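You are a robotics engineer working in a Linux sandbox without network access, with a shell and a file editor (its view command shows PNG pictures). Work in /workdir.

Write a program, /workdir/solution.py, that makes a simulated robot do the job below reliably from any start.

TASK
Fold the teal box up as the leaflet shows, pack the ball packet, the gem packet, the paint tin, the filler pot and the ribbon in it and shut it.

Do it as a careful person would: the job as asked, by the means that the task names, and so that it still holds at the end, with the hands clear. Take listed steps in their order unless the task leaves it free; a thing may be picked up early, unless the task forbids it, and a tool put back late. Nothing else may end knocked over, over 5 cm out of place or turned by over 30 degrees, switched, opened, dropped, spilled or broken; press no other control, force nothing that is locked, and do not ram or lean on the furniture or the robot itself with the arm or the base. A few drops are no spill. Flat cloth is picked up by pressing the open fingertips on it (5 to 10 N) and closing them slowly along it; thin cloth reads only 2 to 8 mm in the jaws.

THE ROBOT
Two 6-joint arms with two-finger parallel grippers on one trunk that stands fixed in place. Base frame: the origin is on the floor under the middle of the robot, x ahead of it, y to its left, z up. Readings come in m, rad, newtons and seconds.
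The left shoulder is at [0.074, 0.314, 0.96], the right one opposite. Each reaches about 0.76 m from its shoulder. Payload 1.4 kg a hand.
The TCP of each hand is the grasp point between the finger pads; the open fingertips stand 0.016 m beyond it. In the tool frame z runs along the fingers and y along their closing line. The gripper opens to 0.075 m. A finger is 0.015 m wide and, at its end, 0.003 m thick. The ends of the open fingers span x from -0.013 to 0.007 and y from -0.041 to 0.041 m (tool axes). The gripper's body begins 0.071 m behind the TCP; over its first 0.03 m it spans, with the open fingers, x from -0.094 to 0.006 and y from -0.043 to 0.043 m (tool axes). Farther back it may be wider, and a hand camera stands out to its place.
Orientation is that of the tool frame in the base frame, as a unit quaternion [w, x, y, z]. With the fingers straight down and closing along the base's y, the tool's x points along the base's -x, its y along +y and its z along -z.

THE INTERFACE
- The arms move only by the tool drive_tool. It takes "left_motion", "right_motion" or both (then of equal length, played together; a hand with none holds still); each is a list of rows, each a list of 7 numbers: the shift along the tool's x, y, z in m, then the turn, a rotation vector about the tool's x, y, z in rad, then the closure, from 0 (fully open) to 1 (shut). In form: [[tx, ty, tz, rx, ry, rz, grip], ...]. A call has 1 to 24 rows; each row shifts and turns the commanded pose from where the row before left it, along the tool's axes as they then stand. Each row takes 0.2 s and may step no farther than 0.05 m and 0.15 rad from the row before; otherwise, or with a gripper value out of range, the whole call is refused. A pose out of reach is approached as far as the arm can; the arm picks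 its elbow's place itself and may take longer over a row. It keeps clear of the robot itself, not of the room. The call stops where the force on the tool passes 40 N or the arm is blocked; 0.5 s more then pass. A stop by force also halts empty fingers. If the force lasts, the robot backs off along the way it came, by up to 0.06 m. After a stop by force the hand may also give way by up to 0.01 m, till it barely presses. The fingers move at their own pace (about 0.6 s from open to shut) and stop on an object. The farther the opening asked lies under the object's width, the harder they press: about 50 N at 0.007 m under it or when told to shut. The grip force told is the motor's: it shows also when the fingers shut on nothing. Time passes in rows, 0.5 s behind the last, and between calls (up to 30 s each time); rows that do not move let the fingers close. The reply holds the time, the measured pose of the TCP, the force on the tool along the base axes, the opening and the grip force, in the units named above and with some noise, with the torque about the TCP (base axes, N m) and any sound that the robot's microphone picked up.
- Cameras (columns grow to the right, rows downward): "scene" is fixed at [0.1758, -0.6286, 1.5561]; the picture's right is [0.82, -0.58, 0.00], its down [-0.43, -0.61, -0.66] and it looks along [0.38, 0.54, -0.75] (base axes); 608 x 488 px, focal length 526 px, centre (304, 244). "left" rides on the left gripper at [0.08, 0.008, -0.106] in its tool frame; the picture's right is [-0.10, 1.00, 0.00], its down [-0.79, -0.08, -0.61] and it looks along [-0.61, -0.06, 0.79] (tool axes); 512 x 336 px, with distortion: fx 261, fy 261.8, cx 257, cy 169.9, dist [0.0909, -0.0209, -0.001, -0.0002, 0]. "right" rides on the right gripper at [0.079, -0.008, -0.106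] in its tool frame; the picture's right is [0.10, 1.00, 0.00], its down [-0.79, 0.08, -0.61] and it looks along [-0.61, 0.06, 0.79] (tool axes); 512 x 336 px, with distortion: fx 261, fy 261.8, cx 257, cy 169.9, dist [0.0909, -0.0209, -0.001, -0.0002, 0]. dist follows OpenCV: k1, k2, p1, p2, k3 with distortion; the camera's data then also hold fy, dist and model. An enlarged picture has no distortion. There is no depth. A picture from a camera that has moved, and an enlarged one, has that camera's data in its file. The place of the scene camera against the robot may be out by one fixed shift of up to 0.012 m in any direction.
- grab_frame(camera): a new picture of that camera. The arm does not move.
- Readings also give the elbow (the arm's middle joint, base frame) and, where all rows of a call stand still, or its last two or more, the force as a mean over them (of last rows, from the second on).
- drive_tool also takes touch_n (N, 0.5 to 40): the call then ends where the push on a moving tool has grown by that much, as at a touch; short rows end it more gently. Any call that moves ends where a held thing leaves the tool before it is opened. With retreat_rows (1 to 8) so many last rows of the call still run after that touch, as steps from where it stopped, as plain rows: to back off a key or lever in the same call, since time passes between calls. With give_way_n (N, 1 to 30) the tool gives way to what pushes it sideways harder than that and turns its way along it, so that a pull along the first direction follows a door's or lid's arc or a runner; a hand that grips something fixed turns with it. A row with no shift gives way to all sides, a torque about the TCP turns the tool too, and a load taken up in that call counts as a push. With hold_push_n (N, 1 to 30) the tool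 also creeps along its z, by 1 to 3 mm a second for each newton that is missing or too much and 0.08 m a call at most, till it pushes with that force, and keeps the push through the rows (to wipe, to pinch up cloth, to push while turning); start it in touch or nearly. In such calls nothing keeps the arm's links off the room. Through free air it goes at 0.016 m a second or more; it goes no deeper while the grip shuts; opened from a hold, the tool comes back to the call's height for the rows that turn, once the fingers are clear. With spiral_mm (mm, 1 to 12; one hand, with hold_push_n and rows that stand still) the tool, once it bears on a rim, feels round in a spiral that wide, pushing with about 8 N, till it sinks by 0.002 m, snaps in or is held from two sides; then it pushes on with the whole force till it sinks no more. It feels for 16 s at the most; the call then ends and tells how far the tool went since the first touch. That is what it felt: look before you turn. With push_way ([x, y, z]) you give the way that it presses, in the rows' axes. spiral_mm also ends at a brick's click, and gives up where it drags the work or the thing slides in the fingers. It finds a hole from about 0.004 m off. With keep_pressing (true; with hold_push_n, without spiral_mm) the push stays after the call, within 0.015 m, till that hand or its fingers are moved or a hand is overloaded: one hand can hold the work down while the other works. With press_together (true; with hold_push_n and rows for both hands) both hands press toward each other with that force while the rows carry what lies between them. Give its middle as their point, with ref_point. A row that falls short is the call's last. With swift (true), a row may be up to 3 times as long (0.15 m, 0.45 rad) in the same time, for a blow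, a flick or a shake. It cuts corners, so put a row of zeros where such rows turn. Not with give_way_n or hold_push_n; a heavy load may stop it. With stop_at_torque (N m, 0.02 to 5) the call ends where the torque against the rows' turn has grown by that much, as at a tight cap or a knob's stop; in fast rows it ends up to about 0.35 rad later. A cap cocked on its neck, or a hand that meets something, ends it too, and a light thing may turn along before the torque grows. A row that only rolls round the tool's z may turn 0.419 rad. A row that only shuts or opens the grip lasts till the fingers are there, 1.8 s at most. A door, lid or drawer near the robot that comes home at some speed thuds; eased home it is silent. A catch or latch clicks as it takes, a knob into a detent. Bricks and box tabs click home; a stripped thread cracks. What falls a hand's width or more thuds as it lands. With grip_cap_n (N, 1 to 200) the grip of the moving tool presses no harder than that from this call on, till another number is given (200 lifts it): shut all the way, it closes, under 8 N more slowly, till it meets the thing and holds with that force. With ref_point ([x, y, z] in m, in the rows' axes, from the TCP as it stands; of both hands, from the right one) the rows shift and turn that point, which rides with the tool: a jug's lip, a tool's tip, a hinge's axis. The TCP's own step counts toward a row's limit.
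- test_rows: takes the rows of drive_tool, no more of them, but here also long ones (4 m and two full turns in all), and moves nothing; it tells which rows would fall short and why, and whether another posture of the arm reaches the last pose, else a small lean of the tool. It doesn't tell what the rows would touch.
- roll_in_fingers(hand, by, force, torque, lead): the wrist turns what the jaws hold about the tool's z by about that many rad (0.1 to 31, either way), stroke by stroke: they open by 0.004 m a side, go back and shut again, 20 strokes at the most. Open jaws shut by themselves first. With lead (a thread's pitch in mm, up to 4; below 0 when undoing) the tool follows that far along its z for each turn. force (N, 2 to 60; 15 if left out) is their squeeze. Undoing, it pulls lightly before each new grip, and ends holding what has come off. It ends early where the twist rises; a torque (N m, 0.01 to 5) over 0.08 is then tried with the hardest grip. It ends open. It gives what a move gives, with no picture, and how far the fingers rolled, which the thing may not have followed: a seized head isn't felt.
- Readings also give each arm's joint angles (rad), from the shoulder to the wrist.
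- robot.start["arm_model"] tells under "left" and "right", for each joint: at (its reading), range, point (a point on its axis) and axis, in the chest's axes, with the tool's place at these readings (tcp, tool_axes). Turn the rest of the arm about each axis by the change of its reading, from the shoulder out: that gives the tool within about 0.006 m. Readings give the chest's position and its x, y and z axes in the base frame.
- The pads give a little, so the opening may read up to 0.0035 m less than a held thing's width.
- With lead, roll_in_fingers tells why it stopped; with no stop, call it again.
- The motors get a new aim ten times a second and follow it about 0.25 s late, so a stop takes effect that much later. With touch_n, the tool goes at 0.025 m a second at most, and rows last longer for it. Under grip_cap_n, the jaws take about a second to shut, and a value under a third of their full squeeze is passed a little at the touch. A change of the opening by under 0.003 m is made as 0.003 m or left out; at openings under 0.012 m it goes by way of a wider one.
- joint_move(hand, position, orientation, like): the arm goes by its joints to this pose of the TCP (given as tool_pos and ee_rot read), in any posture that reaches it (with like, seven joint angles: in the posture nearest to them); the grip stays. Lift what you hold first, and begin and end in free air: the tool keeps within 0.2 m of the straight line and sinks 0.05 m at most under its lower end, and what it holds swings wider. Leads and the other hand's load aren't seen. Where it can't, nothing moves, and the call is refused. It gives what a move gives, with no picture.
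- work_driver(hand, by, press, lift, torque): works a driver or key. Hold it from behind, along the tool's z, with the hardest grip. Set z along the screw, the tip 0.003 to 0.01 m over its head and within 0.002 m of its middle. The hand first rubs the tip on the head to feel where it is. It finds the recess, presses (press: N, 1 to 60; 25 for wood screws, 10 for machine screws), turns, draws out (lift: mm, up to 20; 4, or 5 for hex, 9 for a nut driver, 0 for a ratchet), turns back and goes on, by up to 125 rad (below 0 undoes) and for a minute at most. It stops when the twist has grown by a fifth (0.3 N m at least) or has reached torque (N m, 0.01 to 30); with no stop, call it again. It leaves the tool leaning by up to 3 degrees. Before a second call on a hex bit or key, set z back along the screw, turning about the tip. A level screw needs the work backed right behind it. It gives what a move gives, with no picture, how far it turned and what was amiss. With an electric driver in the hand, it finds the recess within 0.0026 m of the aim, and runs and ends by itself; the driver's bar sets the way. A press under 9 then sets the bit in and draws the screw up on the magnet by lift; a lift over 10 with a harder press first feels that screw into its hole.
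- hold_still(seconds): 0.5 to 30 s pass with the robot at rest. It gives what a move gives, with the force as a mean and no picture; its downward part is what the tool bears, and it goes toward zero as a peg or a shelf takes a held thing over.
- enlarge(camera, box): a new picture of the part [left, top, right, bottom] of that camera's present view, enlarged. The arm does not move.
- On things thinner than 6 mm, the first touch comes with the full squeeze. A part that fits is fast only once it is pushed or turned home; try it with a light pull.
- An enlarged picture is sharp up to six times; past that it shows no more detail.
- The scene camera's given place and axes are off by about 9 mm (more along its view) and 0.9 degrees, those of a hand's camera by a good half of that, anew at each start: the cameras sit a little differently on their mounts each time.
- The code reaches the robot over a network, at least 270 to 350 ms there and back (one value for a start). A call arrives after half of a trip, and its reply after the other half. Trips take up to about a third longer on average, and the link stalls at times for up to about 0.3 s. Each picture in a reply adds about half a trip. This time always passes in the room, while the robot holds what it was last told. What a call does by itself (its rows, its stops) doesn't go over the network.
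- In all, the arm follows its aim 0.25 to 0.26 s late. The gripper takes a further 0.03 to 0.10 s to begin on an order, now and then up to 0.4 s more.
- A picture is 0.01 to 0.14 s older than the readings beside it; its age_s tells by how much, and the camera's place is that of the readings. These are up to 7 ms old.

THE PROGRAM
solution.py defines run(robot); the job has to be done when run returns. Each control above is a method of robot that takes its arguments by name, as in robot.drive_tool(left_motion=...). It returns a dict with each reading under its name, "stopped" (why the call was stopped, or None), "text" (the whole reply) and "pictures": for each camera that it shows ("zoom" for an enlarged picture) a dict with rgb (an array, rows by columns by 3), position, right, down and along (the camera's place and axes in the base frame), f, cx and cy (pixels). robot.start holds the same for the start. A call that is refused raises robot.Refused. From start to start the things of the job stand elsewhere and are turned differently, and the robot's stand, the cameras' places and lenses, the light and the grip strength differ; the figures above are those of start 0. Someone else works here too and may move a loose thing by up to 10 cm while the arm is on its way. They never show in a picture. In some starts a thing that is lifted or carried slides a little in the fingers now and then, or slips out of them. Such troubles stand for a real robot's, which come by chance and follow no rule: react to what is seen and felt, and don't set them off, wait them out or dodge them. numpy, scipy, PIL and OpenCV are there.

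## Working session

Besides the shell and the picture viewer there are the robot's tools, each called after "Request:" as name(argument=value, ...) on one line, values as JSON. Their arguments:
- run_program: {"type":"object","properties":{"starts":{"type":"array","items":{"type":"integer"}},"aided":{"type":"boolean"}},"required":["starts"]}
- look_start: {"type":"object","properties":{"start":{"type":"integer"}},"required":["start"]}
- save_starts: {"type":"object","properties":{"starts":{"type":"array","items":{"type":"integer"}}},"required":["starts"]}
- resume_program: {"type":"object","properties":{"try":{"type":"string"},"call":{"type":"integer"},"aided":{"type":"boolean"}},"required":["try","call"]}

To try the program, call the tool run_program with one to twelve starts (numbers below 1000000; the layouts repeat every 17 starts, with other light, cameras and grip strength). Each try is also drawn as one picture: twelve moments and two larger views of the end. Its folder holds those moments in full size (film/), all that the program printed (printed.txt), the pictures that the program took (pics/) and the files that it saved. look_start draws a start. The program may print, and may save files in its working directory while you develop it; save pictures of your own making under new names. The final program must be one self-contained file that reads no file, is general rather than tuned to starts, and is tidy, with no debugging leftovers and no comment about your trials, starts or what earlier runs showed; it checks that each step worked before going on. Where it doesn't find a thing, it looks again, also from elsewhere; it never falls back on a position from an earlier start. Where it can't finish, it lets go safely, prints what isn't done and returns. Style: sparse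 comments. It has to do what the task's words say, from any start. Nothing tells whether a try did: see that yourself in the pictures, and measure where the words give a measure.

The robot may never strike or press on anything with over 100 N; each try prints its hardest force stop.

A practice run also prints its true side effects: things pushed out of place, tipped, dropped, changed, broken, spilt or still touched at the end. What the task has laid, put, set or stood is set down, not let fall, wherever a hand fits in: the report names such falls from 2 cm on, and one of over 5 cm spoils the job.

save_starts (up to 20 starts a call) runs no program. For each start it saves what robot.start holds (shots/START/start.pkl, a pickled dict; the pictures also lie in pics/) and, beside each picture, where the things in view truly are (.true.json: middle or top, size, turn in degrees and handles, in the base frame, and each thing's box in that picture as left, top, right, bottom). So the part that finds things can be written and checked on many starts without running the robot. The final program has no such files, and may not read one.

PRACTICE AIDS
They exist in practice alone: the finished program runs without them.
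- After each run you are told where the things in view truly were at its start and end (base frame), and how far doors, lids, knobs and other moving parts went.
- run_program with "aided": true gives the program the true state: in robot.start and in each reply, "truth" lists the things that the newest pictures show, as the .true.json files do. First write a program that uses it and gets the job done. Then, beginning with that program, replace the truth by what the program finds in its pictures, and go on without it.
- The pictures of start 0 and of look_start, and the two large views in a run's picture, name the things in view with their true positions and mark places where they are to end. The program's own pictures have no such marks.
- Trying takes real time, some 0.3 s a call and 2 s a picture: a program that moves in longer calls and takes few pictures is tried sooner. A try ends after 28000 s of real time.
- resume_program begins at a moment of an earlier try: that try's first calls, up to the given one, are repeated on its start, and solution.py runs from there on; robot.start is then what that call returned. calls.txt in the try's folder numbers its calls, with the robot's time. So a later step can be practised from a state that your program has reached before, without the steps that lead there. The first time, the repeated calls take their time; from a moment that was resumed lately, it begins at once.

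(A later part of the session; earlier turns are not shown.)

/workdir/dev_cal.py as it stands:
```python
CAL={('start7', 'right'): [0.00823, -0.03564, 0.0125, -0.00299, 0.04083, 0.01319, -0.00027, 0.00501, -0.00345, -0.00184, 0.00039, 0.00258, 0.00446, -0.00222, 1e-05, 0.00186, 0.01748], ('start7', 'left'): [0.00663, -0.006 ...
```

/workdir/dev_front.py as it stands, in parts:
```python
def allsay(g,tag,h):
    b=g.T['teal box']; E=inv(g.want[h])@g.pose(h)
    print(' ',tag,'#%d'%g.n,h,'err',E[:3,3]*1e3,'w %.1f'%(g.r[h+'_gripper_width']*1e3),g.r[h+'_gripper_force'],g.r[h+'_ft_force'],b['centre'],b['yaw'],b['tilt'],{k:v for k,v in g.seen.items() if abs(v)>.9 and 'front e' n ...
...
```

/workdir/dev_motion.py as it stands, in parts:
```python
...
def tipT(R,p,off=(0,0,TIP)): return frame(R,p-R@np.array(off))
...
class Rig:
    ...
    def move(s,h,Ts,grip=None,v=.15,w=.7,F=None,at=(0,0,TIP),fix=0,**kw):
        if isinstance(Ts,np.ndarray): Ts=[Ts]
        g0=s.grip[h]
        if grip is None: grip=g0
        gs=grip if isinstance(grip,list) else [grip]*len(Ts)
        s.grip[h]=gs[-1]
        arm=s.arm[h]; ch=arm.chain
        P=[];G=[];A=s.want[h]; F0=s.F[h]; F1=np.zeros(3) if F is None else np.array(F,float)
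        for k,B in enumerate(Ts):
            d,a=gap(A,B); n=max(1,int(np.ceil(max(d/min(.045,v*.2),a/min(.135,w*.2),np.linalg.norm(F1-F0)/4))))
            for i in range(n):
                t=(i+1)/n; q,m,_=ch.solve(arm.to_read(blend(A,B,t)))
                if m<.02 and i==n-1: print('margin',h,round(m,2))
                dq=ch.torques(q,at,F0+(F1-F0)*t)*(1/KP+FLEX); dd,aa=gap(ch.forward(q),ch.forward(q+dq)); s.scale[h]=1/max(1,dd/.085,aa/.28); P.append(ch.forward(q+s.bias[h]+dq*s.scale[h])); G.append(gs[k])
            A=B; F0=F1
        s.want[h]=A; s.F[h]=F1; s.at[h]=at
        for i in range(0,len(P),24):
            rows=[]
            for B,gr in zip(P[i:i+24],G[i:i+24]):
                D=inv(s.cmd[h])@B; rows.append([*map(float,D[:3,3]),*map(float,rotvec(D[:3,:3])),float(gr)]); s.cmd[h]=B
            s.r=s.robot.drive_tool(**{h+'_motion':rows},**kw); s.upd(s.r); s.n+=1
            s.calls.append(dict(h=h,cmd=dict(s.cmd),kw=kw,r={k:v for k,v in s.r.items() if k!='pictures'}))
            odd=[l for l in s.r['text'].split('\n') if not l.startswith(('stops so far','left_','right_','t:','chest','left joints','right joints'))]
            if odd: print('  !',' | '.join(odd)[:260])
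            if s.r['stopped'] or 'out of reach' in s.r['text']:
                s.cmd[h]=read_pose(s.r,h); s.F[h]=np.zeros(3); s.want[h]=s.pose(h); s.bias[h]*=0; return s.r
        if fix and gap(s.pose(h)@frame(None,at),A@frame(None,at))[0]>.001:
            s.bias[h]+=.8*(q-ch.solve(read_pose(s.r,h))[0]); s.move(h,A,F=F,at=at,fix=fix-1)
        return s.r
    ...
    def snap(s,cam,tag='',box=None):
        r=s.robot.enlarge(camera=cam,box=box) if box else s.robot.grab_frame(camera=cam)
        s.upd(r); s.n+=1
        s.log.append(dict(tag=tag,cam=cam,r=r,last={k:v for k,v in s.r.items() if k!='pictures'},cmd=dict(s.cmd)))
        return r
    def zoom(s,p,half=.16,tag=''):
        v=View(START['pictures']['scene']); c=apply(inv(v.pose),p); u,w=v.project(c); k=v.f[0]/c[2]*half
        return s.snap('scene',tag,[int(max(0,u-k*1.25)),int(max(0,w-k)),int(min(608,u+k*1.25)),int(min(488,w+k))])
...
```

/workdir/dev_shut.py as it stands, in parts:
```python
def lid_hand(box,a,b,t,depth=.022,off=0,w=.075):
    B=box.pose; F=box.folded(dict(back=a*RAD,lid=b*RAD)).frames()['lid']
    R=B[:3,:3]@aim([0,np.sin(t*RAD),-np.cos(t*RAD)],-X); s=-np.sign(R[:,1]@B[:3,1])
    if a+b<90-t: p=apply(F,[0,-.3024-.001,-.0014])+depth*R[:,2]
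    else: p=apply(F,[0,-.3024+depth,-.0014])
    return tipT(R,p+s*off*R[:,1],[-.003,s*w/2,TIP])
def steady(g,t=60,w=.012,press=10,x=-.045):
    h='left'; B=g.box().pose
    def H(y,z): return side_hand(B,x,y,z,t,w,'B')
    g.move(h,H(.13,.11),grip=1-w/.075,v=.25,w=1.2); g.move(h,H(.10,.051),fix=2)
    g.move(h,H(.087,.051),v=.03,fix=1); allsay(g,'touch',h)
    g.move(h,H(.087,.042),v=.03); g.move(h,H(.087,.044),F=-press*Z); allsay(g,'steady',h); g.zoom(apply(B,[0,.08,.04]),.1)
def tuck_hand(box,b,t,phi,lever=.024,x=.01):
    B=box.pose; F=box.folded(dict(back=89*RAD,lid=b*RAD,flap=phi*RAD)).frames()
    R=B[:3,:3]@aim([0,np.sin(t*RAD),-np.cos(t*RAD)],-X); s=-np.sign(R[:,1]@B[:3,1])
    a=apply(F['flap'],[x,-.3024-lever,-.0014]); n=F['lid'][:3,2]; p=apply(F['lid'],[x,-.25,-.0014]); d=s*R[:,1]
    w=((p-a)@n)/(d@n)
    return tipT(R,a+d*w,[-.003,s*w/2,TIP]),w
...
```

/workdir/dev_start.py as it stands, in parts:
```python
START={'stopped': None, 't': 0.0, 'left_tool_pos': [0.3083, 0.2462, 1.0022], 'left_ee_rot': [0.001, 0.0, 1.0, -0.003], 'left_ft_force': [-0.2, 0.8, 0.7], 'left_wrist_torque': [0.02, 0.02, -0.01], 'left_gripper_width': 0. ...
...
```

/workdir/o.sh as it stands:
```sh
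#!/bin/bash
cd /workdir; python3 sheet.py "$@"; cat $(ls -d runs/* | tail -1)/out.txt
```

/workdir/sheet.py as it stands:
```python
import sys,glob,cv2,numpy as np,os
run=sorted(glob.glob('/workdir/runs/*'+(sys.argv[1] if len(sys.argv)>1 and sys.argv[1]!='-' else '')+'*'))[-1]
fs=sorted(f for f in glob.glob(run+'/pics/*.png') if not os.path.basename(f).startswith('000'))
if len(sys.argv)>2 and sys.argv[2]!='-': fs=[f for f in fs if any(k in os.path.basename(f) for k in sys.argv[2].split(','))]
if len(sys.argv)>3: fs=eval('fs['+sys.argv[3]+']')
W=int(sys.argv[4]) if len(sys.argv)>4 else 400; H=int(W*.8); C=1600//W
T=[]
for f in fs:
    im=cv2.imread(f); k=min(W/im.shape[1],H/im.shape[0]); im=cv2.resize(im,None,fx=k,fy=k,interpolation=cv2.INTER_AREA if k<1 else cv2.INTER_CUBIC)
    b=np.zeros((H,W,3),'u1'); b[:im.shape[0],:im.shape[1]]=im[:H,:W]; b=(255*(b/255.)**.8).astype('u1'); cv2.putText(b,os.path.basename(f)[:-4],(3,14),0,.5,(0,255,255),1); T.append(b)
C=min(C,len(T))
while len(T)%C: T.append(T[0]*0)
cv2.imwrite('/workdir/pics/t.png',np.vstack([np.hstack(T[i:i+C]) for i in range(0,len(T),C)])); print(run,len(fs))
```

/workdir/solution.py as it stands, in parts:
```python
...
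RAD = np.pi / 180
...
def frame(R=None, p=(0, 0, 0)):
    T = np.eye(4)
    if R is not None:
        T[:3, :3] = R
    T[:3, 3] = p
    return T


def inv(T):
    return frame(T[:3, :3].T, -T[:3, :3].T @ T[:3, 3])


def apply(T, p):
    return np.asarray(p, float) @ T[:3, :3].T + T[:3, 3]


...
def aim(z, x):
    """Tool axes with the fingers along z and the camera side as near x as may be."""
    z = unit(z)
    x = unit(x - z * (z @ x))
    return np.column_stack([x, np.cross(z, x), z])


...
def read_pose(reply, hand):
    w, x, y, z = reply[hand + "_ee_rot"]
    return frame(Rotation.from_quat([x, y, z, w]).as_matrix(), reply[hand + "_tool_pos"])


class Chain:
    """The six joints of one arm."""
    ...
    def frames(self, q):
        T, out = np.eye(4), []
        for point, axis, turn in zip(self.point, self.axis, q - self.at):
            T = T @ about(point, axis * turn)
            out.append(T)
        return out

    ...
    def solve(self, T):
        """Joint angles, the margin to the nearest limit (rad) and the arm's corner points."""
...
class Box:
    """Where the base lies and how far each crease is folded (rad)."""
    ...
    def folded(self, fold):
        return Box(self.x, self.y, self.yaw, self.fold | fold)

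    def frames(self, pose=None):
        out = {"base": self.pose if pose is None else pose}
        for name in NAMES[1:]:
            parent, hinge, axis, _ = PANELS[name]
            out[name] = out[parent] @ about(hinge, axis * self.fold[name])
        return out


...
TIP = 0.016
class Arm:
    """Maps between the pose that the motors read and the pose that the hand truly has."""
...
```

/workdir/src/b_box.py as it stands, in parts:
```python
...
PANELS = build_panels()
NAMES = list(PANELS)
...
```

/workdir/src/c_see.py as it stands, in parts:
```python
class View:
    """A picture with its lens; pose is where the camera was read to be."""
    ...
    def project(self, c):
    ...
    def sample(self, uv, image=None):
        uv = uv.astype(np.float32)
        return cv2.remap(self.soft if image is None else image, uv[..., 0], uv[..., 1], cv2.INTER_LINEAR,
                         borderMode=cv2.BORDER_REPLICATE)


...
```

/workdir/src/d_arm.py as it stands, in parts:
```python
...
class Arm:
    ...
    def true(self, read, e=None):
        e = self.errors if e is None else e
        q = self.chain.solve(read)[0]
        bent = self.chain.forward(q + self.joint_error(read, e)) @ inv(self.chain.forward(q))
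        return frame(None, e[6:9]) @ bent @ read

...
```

```bash
cd /workdir
cat > exp.py <<'E'
@quiet
def run(robot):
    g=Rig(robot); g.snap('scene'); h='right'
    g.move(h,[tipT(aim(-Z,-X),np.array([.35,-.2,.93])),tipT(aim(-Z,-X),np.array([.40,-.33,.93]))],v=.2); g.snap('scene')
    g.T['teal box back wall']=dict(now=27); box=g.box(); B=box.pose
    G=tipT(aim(Y,-X),np.array([0,-.3024-.022,0]),[-.003,0,TIP])
    def hand(f): return box.folded(dict(flap=f*RAD)).frames()['flap']@G
    T=hand(93); g.move(h,T@frame(None,[0,0,-.04]),grip=.6); g.move(h,T,fix=1); g.move(h,T,grip=1)
    g.move(h,[hand(f) for f in np.linspace(93,35,7)],v=.05); g.r=robot.hold_still(seconds=4); g.snap('scene'); allsay(g,'twisted',h)
    g.move(h,[hand(f) for f in np.linspace(35,65,4)],v=.05); T=hand(65); g.move(h,T,grip=.6); g.move(h,T@frame(None,[0,0,-.05])); g.snap('scene'); allsay(g,'free',h)
    g.T['teal box back wall']=dict(now=27)
    steady(g); g.snap('scene')
    box=g.box(); B=box.pose; a=box.fold['back']/RAD
    T=lid_hand(box,a,0,35,off=.015)
    g.move(h,[T@frame(None,[0,0,-.06])],grip=0,v=.25,w=1.2); g.move(h,T,v=.08,fix=1); allsay(g,'behind',h)
    for part in([(35,0,35),(45,0,35),(55,0,35),(65,0,35),(75,0,35),(88,0,35),(89,10,35),(89,20,35)],[(89,35,30,.025),(89,45,22,.03),(89,55,12,.032),(89,62,5,.035)]):
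        g.move(h,[lid_hand(box,*p) for p in part],v=.08,fix=1); allsay(g,str(part[-1]),h)
    for p in [(62,0,70,.032),(63,-4,85,.028),(65,-6,100,.026),(68,-8,112,.025),(73,-8,114,.024),(77,-10,112,.02)]:
        T,w=tuck_hand(box,*p); g.move(h,[T]*2,grip=1-w/.075,v=.04,fix=2); g.zoom(apply(B,[0,0.04,.04]),.12); allsay(g,str(p)+'%.3f'%w,h)
    if g.seen['lid']<75.5: return
    for p in [(89,79,-5,.052),(89,81,10,.052),(89,86,15,.052),(90,90,15,.052),(90,92,15,.052)]:
        g.move(h,lid_hand(box,*p),grip=0,v=.04,fix=1); g.zoom(apply(B,[0,0.04,.04]),.12); allsay(g,str(p),h)
    g.r=g.robot.hold_still(seconds=15)
    g.move(h,frame(None,Z*.09)@g.want[h],v=.03); g.zoom(apply(B,[0,0,.08]),.18); allsay(g,'off',h)
    T=g.want['left']; g.move('left',T); g.move('left',T@frame(None,[0,0,-.05]))
    for i in range(2): g.r=g.robot.hold_still(seconds=20); g.zoom(apply(B,[0,0,.08]),.18); allsay(g,'later',h)
E
./b.sh dev_cal.py dev_start.py dev_motion.py dev_front.py dev_lid.py dev_shut.py exp.py
cat > /tmp/chk.py <<'E'
exec(open('/workdir/solution.py').read())
A=Arm(START,'right'); box=Box(.42,-.08,0)
for p in  [(62,0,70,.032),(63,-4,85,.028),(65,-6,100,.026),(68,-8,112,.025),(73,-8,114,.024),(77,-10,112,.02)]:
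    T,w=tuck_hand(box,*p); q,m,_=A.chain.solve(T); print(p,w,apply(inv(box.pose)@T,[[0,w/2,TIP],[0,-w/2,TIP]]).ravel()*1e3,round(m,2))
for p in (89,62,5,.035),(89,79,-5,.052): print(apply(inv(box.pose)@lid_hand(box,*p),[[0,.0375,TIP],[0,-.0375,TIP]]).ravel()*1e3)
E
python3 /tmp/chk.py
```

```text
(62, 0, 70, 0.032) 0.06392475390390615 [  7.   79.9 112.1   7.   16.  112.1] 0.2
(63, -4, 85, 0.028) 0.055048826256454846 [  7.   72.7 106.9   7.   17.7 110.7] 0.09
(65, -6, 100, 0.026) 0.05141935926122489 [  7.   67.3  99.9   7.   16.2 105.3] 0.08
(68, -8, 112, 0.025) 0.04874211600634804 [ 7.  64.2 91.8  7.  15.9 98.6] 0.05
(73, -8, 114, 0.024) 0.05450751596848438 [ 7.  66.2 79.5  7.  12.2 87. ] 0.1
(77, -10, 112, 0.02) 0.05032279896725122 [ 7.  69.  72.6  7.  19.5 81.3] 0.01
[ -3.   98.3 122.9  -3.   23.6 116.3]
[-3.  95.3 71.  -3.  20.6 77.6]
```

Request:
resume_program(try="047_start7", call=734, aided=true)

```text
start 7: the program ran to its end; ended at 1568 s after 78 calls; force stops 0; side effects: none; picture: runs/053_start7/film.png
truly, at the start (base frame, m): teal box middle [0.4, -0.177, 0.741], turned 173.0 degrees; ball packet middle [0.422, 0.274, 0.758], turned 70.0 degrees; teal box inside top [0.4, -0.179, 0.743], turned 173.0 degrees; gem packet middle [0.511, 0.283, 0.757], turned 70.0 degrees; paint tin middle [0.561, 0.179, 0.758], turned 70.0 degrees; filler pot middle [0.589, 0.254, 0.758], turned 70.0 degrees; ribbon middle [0.483, 0.208, 0.757], turned 70.0 degrees; teal box right front ear middle [0.306, -0.053, 0.741], turned to -0.0 degrees (shut 90.0, open 0.0); teal box right side middle [0.292, -0.165, 0.741], turned to -0.0 degrees (shut 90.0, open 0.0); teal box front wall middle [0.413, -0.065, 0.741], turned to -0.0 degrees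 (shut 90.0, open 0.0); teal box wall top middle [0.417, -0.035, 0.741], turned to -0.0 degrees (shut 90.0, open 0.0); teal box inner wall middle [0.42, -0.006, 0.741], turned to -0.0 degrees (shut 90.0, open 0.0); supplies board middle [0.486, 0.25, 0.758], turned 70.0 degrees; teal box right back ear middle [0.279, -0.276, 0.741], turned to 0.0 degrees (shut 90.0, open 0.0); teal box back wall middle [0.386, -0.29, 0.741], turned to -0.0 degrees (shut 90.0, open 0.0); teal box left front ear middle [0.52, -0.078, 0.741], turned to -0.0 degrees (shut 90.0, open 0.0)
truly, at the end (base frame, m): teal box middle [0.415, -0.079, 0.742], turned -179.0 degrees; ball packet middle [0.422, 0.274, 0.758], turned 70.0 degrees; teal box inside top [0.415, -0.081, 0.743], turned -179.0 degrees; gem packet middle [0.511, 0.283, 0.757], turned 70.0 degrees; paint tin middle [0.561, 0.179, 0.758], turned 70.0 degrees; filler pot middle [0.589, 0.254, 0.758], turned 70.0 degrees; ribbon middle [0.483, 0.208, 0.757], turned 70.0 degrees; teal box wall top middle [0.413, 0.004, 0.795], turned to 81.1 degrees (shut 90.0, open 0.0); teal box front wall middle [0.413, 0.008, 0.768], turned to 89.5 degrees (shut 90.0, open 0.0); teal box inner wall middle [0.413, 0.001, 0.769], turned to 98.0 degrees (shut 90.0, open 0.0); teal box lid flap middle [0.414, -0.004, 0.774], turned to 87.9 degrees (shut 90.0, open 0.0); teal box lid middle [0.415, -0.086, 0.795], turned to 91.8 degrees (shut 90.0, open 0.0); teal box right side middle [0.334, -0.081, 0.768], turned to 89.6 degrees (shut 90.0, open 0.0); teal box right lid wing middle [0.338, -0.084, 0.775], turned to 88.0 degrees (shut 90.0, open 0.0); teal box left lid wing middle [0.492, -0.081, 0.775], turned to 90.6 degrees (shut 90.0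, open 0.0); teal box left side middle [0.497, -0.077, 0.768], turned to 89.5 degrees (shut 90.0, open 0.0)
truly, parts that move: teal box right front ear turns from 90 (shut) to 0 (open) degrees: -0 at the start, -0 to 89.6 on the way, 89.6 at the end; teal box right side turns from 90 (shut) to 0 (open) degrees: -0 at the start, -0 to 89.7 on the way, 89.6 at the end; teal box front wall turns from 90 (shut) to 0 (open) degrees: -0 at the start, -0 to 89.6 on the way, 89.5 at the end; teal box wall top turns from 90 (shut) to 0 (open) degrees: -0 at the start, -0 to 81.1 on the way, 81.1 at the end; teal box inner wall turns from 90 (shut) to 0 (open) degrees: -0 at the start, -0 to 98.1 on the way, 98 at the end; teal box right back ear turns from 90 (shut) to 0 (open) degrees: 0 at the start, 0 to 87.5 on the way, 87.5 at the end; teal box back wall turns from 90 (shut) to 0 (open) degrees: -0 at the start, -0 to 27 on the way, 26.2 at the end; teal box left front ear turns from 90 (shut) to 0 (open) degrees: -0 at the start, -0 to 89.9 on the way, 89.8 at the end
```

```bash
cd /workdir; ./o.sh - zoom : 400 | cut -c1-260
```

```text
/workdir/runs/053_start7 15
  twisted #9 right err [ 1.2 -3.1  1. ] w 2.2 52.4 [-2.1, 0.7, -0.7] [0.416, -0.077, 0.742] -180.0 0 {'flap': 36.8, 'lid': -1.9, 'far wing': 91.6, 'near wing': 85.7, 'back': 26.9, 'top': 81.1, 'front': 89.5, 'inner': 98.1, 'near back ear': 87.5}
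  free #13 right err [ 0.2 -1.8  6.7] w 30.2 0.0 [-2.7, -0.2, -1.7] [0.417, -0.077, 0.741] -180.0 0 {'flap': 66.3, 'lid': -1.9, 'far wing': 91.6, 'near wing': 85.6, 'top': 81.1, 'front': 89.5, 'inner': 98.1}
  touch #18 left err [-0.6  1.4 -0.7] w 12.0 0.0 [-0.7, 1.4, 0.5] [0.416, -0.078, 0.741] -179.0 0 {'top': 81.1, 'front': 89.5, 'inner': 98.1, 'flap': 66.3, 'lid': -1.9, 'near wing': 85.6, 'far wing': 91.6}
  steady #20 left err [-1.2  1.2  0.3] w 12.9 4.5 [3.2, -0.1, 7.1] [0.415, -0.079, 0.741] -179.0 0 {'top': 81.1, 'front': 89.5, 'inner': 98.1, 'flap': 66.3, 'lid': -1.9, 'near wing': 85.6, 'far wing': 91.6}
  behind #25 right err [ 1.7 -0.8  2.8] w 75.0 0.1 [-4.6, 0.9, -0.7] [0.415, -0.079, 0.741] -179.0 0 {'flap': 66.3, 'top': 81.1, 'front': 89.6, 'inner': 98.1, 'lid': -1.9, 'near wing': 85.6, 'far wing': 91.6}
  (89, 20, 35) #27 right err [0.2 0.  0.7] w 75.0 0.1 [-3.0, -1.5, 0.2] [0.415, -0.079, 0.742] -179.0 0 {'flap': 66.3, 'top': 81.1, 'front': 89.6, 'inner': 98.1, 'lid': 16.7, 'near wing': 85.6}
  (89, 62, 5, 0.035) #29 right err [-0.3  2.7 -3.1] w 75.0 0.2 [1.3, 1.4, 2.7] [0.415, -0.079, 0.741] -179.0 0 {'flap': 66.3, 'top': 81.1, 'front': 89.5, 'inner': 98.1, 'lid': 58.9, 'near wing': 87.7}
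  (62, 0, 70, 0.032)0.064 #33 right err [0.4 0.4 2.2] w 64.1 0.2 [-8.3, -4.8, 0.0] [0.415, -0.079, 0.741] -179.0 0 {'flap': 73.9, 'top': 81.1, 'front': 89.6, 'inner': 98.1, 'lid': 60.8, 'far wing': 91.6, 'near wing': 87.8}
  (63, -4, 85, 0.028)0.055 #37 right err [-2.2 -0.1  2.2] w 55.2 0.2 [-1.6, -1.0, 0.5] [0.415, -0.079, 0.741] -179.0 0 {'flap': 87.4, 'top': 81.1, 'front': 89.6, 'inner': 98.0, 'lid': 63.7, 'far wing': 91.6, 'near wing': 87.8}
  (65, -6, 100, 0.026)0.051 #41 right err [-0.3  1.1  1.9] w 51.0 0.8 [-7.9, -5.4, 0.4] [0.415, -0.079, 0.741] -179.0 0 {'flap': 95.8, 'top': 81.1, 'front': 89.6, 'inner': 98.0, 'lid': 69.2, 'far wing': 91.6, 'near wing': 87.8}
  (68, -8, 112, 0.025)0.049 #45 right err [-1.1  1.6  0.8] w 48.2 1.5 [0.8, 2.0, 1.6] [0.415, -0.079, 0.741] -179.0 0 {'flap': 101.6, 'top': 81.1, 'front': 89.6, 'inner': 98.0, 'lid': 73.0, 'far wing': 91.2, 'near wing': 87.8}
  (73, -8, 114, 0.024)0.055 #49 right err [0.2 0.8 1.2] w 54.3 0.9 [-7.6, -2.6, 0.8] [0.415, -0.079, 0.741] -179.0 0 {'flap': 105.5, 'top': 81.1, 'front': 89.5, 'inner': 98.0, 'lid': 77.2, 'far wing': 90.7, 'near wing': 87.9}
  (77, -10, 112, 0.02)0.050 #53 right err [ 0.4 -1.3  2.9] w 50.7 1.2 [-2.4, -0.8, 2.3] [0.415, -0.079, 0.741] -179.0 0 {'flap': 112.9, 'top': 81.1, 'front': 89.5, 'inner': 98.0, 'lid': 80.4, 'far wing': 90.6, 'near wing': 87.9}
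  (89, 79, -5, 0.052) #56 right err [ 2.3 -3.8  0.1] w 74.8 0.5 [7.0, 3.8, 0.3] [0.415, -0.079, 0.741] -179.0 0 {'flap': 93.3, 'top': 81.1, 'front': 89.5, 'inner': 98.0, 'lid': 79.8, 'near wing': 87.9, 'far wing': 90.6}
  (89, 81, 10, 0.052) #59 right err [ 3.  -1.2  0.2] w 74.8 0.4 [2.4, 1.2, 1.4] [0.415, -0.079, 0.741] -179.0 0 {'flap': 95.0, 'top': 81.1, 'front': 89.5, 'inner': 98.0, 'lid': 80.8, 'near wing': 87.9, 'far wing': 90.6}
  (89, 86, 15, 0.052) #62 right err [ 2.4 -0.3  1.7] w 74.8 0.1 [2.2, 0.8, 0.7] [0.415, -0.079, 0.741] -179.0 0 {'top': 81.1, 'flap': 93.6, 'front': 89.5, 'inner': 98.0, 'lid': 85.8, 'near wing': 88.0, 'far wing': 90.6}
  (90, 90, 15, 0.052) #65 right err [0.2 0.2 2.1] w 74.8 0.1 [-2.3, -1.2, 1.5] [0.415, -0.079, 0.741] -179.0 0 {'top': 81.1, 'front': 89.5, 'flap': 89.3, 'inner': 98.0, 'lid': 91.0, 'near wing': 88.0, 'far wing': 90.6}
  (90, 92, 15, 0.052) #68 right err [-0.2  0.9  0.2] w 74.8 0.0 [0.1, -0.6, 1.8] [0.415, -0.079, 0.741] -179.0 0 {'top': 81.1, 'front': 89.5, 'inner': 98.0, 'flap': 88.2, 'lid': 92.0, 'near wing': 88.1, 'far wing': 90.6}
  off #70 right err [-0.1 -1.3  8.8] w 74.8 0.0 [-1.2, 0.1, -0.6] [0.415, -0.079, 0.741] -179.0 0 {'top': 81.1, 'front': 89.5, 'flap': 87.8, 'inner': 98.0, 'near wing': 88.0, 'lid': 91.8, 'far wing': 90.6}
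  later #73 right err [-0.4 -0.8  7.7] w 74.8 0.1 [0.5, -0.2, -0.1] [0.415, -0.079, 0.742] -179.0 0 {'top': 81.1, 'front': 89.5, 'inner': 98.0, 'flap': 87.9, 'lid': 91.8, 'near wing': 88.0, 'far wing': 90.6}
  later #74 right err [-0.5 -0.5  7. ] w 74.8 0.0 [-1.0, 0.7, -0.5] [0.415, -0.079, 0.742] -179.0 0 {'top': 81.1, 'front': 89.5, 'inner': 98.0, 'flap': 87.9, 'lid': 91.8, 'near wing': 88.0, 'far wing': 90.6}
```

```bash
cd /workdir
cat > lag2.py <<'E'
import pickle,sys,glob
for f in sorted(glob.glob('src/*.py')): exec(open(f).read())
exec(open('dev_start.py').read())
import numpy as np
np.set_printoptions(suppress=True,linewidth=200,precision=2)
rows={'left':[],'right':[]}
for run in ['042_start7','035_start7','037_start7','036_start7','047_start7','053_start7']:
    try: C=pickle.load(open(f'runs/{run}/calls.pkl','rb'))
    except Exception as e: print(e); continue
    prev={}
    for c in C:
        h=c['h']; ch=Chain(START,h); T=read_pose(c['r'],h); q=ch.solve(T)[0]; qc=ch.solve(c['cmd'][h])[0]
        if h in prev and not c['r']['stopped'] and 'reach' not in c['r']['text'] and apply(T,[0,0,TIP])[2]>.80 and c['r'][h+'_gripper_force']<1:
            rows[h].append((q-prev[h][0],qc-prev[h][1],qc-q,q))
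        prev[h]=q,qc
H=np.full((600,1500,3),255,'u1')
for k,h in enumerate(rows):
    dq,dc,e,q=[np.array(x)/RAD for x in zip(*rows[h])]; print(h,len(e))
    for j in range(6):
        for a,b,c in zip(dq[:,j],dc[:,j],e[:,j]):
            cv2.circle(H,(int(j*250+125+np.sign(b)*np.log1p(abs(b)*3)*22),int(k*300+150-c*60)),2,(0,0,255) if abs(a)>.05 else (255,0,0),-1)
        for y in (-1,0,1): cv2.line(H,(j*250+5,k*300+150-y*60),(j*250+245,k*300+150-y*60),(160,160,160))
        cv2.line(H,(j*250+125,k*300+5),(j*250+125,k*300+295),(160,160,160))
cv2.imwrite('pics/t.png',H)
E
python3 lag2.py
```

```text
left 10
right 106
```

View /workdir/pics/t.png

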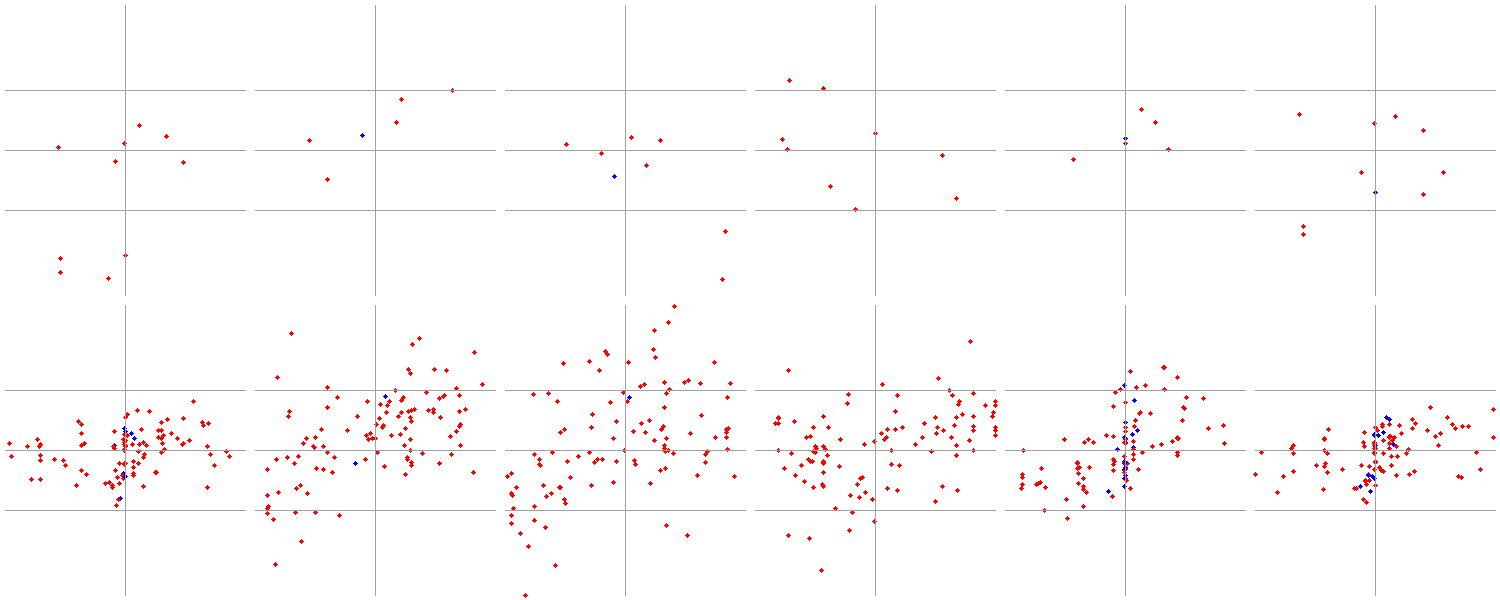

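```bash
cd /workdir; python3 - <<'E'
import pickle,json,glob,numpy as np
C=pickle.load(open('runs/049_start7/calls.pkl','rb'))
for c in C[8:16]: print(c['h'],c['r']['stopped'],c['r']['left_ft_force'],c['r']['left_tool_pos'],c['r']['left_gripper_force'])
print(C[13]['r']['text'][:900]); print(C[13]['r'].keys())
for s in range(17):
    T={}
    for f in glob.glob(f'shots/{s}/pics/*.true.json'):
        d=json.load(open(f)); 
        for t in (d if isinstance(d,list) else d['things']): T[t['name']]=t
    b=T['teal box']; o=T.get('supplies board')
    a=np.radians(o['yaw']); R=np.array([[np.cos(a),-np.sin(a)],[np.sin(a),np.cos(a)]]); 
    P=np.array([[1,1],[1,-1],[-1,-1],[-1,1]])*np.array(o['size'][:2])/2@R.T+o['centre'][:2]
    print(s,b['centre'][:2],round((b['yaw']%360)-180),'board',o['centre'][:2],o['yaw'],'ymin',P[P[:,1].argmin()].round(3),'far item r',max(round(np.hypot(T[k]['centre'][0]-.06,T[k]['centre'][1]-.3),3) for k in T if k in('ball packet','gem packet','paint tin','filler pot','ribbon')))
print(o, T['ribbon'])
E
```

```text
left None [-1.2, 1.4, 9.4] [0.4151, 0.0157, 0.7926] 3.3
right None [-0.5, -1.1, 7.9] [0.4151, 0.0156, 0.7928] 2.6
right None [-0.6, 0.5, 7.2] [0.4151, 0.0156, 0.7928] 2.8
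right None [-0.2, -0.4, 6.6] [0.4152, 0.0156, 0.7928] 2.8
right None [-1.0, 1.5, 6.6] [0.4161, 0.0171, 0.79] 2.6
right stopped in row 5 (left hand): the held thing left the tool; the commanded pose is now the measured one [-0.9, 0.0, 0.5] [0.4177, 0.0188, 0.7882] 1.1
right None [-0.7, -0.6, 0.6] [0.4177, 0.0189, 0.7879] 0.6
right None [0.2, 0.1, 0.0] [0.4178, 0.019, 0.7879] 1.6
t: 1444.0
left_tool_pos: [0.4177, 0.0188, 0.7882]
left_ee_rot: [0.023, 0.015, 0.876, -0.482]
left_ft_force: [-0.9, 0.0, 0.5]
left_wrist_torque: [0.0, -0.03, 0.0]
left_gripper_width: 0.026
left_gripper_force: 1.1
left_joint angles: [0.34, 0.853, 0.0, 1.81, -0.042, 0.665, 0.565]
left_elbow: [0.2661, 0.227, 1.134]
right_tool_pos: [0.4172, -0.053, 0.9406]
right_ee_rot: [-0.005, -0.003, 0.965, 0.261]
right_ft_force: [0.1, -0.1, 1.1]
right_wrist_torque: [-0.01, 0.04, 0.0]
right_gripper_width: 0.075
right_gripper_force: 0.0
right_joint angles: [0.386, 0.599, 0.0, 1.299, 1.042, 1.08, 0.431]
right_elbow: [0.216, -0.236, 1.178]
right joints allow a turn about the tool's z of: [1.571, -2.618]
chest position: [-0.0002, -0.0, 0.96]
chest axes: [[1.0, 0.0, 0.0], [0.0, 1.0, 0.0], [0.0, 0.0, 1.0]]
stopped in row 5 (left hand): the held thing left the tool; the commanded pose is now the measured one
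dict_keys(['stopped', 'text', 't', 'left_tool_pos', 'left_ee_rot', 'left_ft_force', 'left_wrist_torque', 'left_gripper_width', 'left_gripper_force', 'left_joint angles', 'left_elbow', 'right_tool_pos', 'right_ee_rot', 'right_ft_force', 'right_wrist_torque', 'right_gripper_width', 'right_gripper_force', 'right_joint angles', 'right_elbow', "right joints allow a turn about the tool's z of", 'chest position', 'chest axes', 'stopped in row 5 (left hand)', 'truth'])Traceback (most recent call last):
  File "<stdin>", line 11, in <module>
TypeError: 'NoneType' object is not subscriptable
```

```bash
cd /workdir; python3 - <<'E'
import pickle,json,glob,numpy as np,cv2
for f in sorted(glob.glob('src/*.py')): exec(open(f).read())
T=[]
for s in range(17):
    st=pickle.load(open(f'shots/{s}/start.pkl','rb')); v=View(st['pictures']['scene'])
    xs=np.arange(.80,.10,-.0025); ys=np.arange(.40,-.78,-.0030)
    P=np.stack(np.broadcast_arrays(xs[:,None],ys[None],.74),-1); im=v.sample(v.project(apply(inv(v.pose),P)),v.rgb).copy()
    px=lambda p:(int((.40-p[1])/.003),int((.80-p[0])/.0025))
    B=Box(.42,-.19,0).pose
    for n in NAMES: cv2.polylines(im,[np.array([px(p) for p in apply(B,np.c_[PANELS[n][3],0*PANELS[n][3][:,0]])])],True,(255,0,0),1)
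    cv2.putText(im,str(s),(3,14),0,.5,(255,255,0),1); T.append(im)
T+=[T[0]*0]*3
cv2.imwrite('pics/t.png',np.vstack([np.hstack(T[i:i+4]) for i in range(0,20,4)])[:,:,::-1])
E
```

```text
(no output)
```

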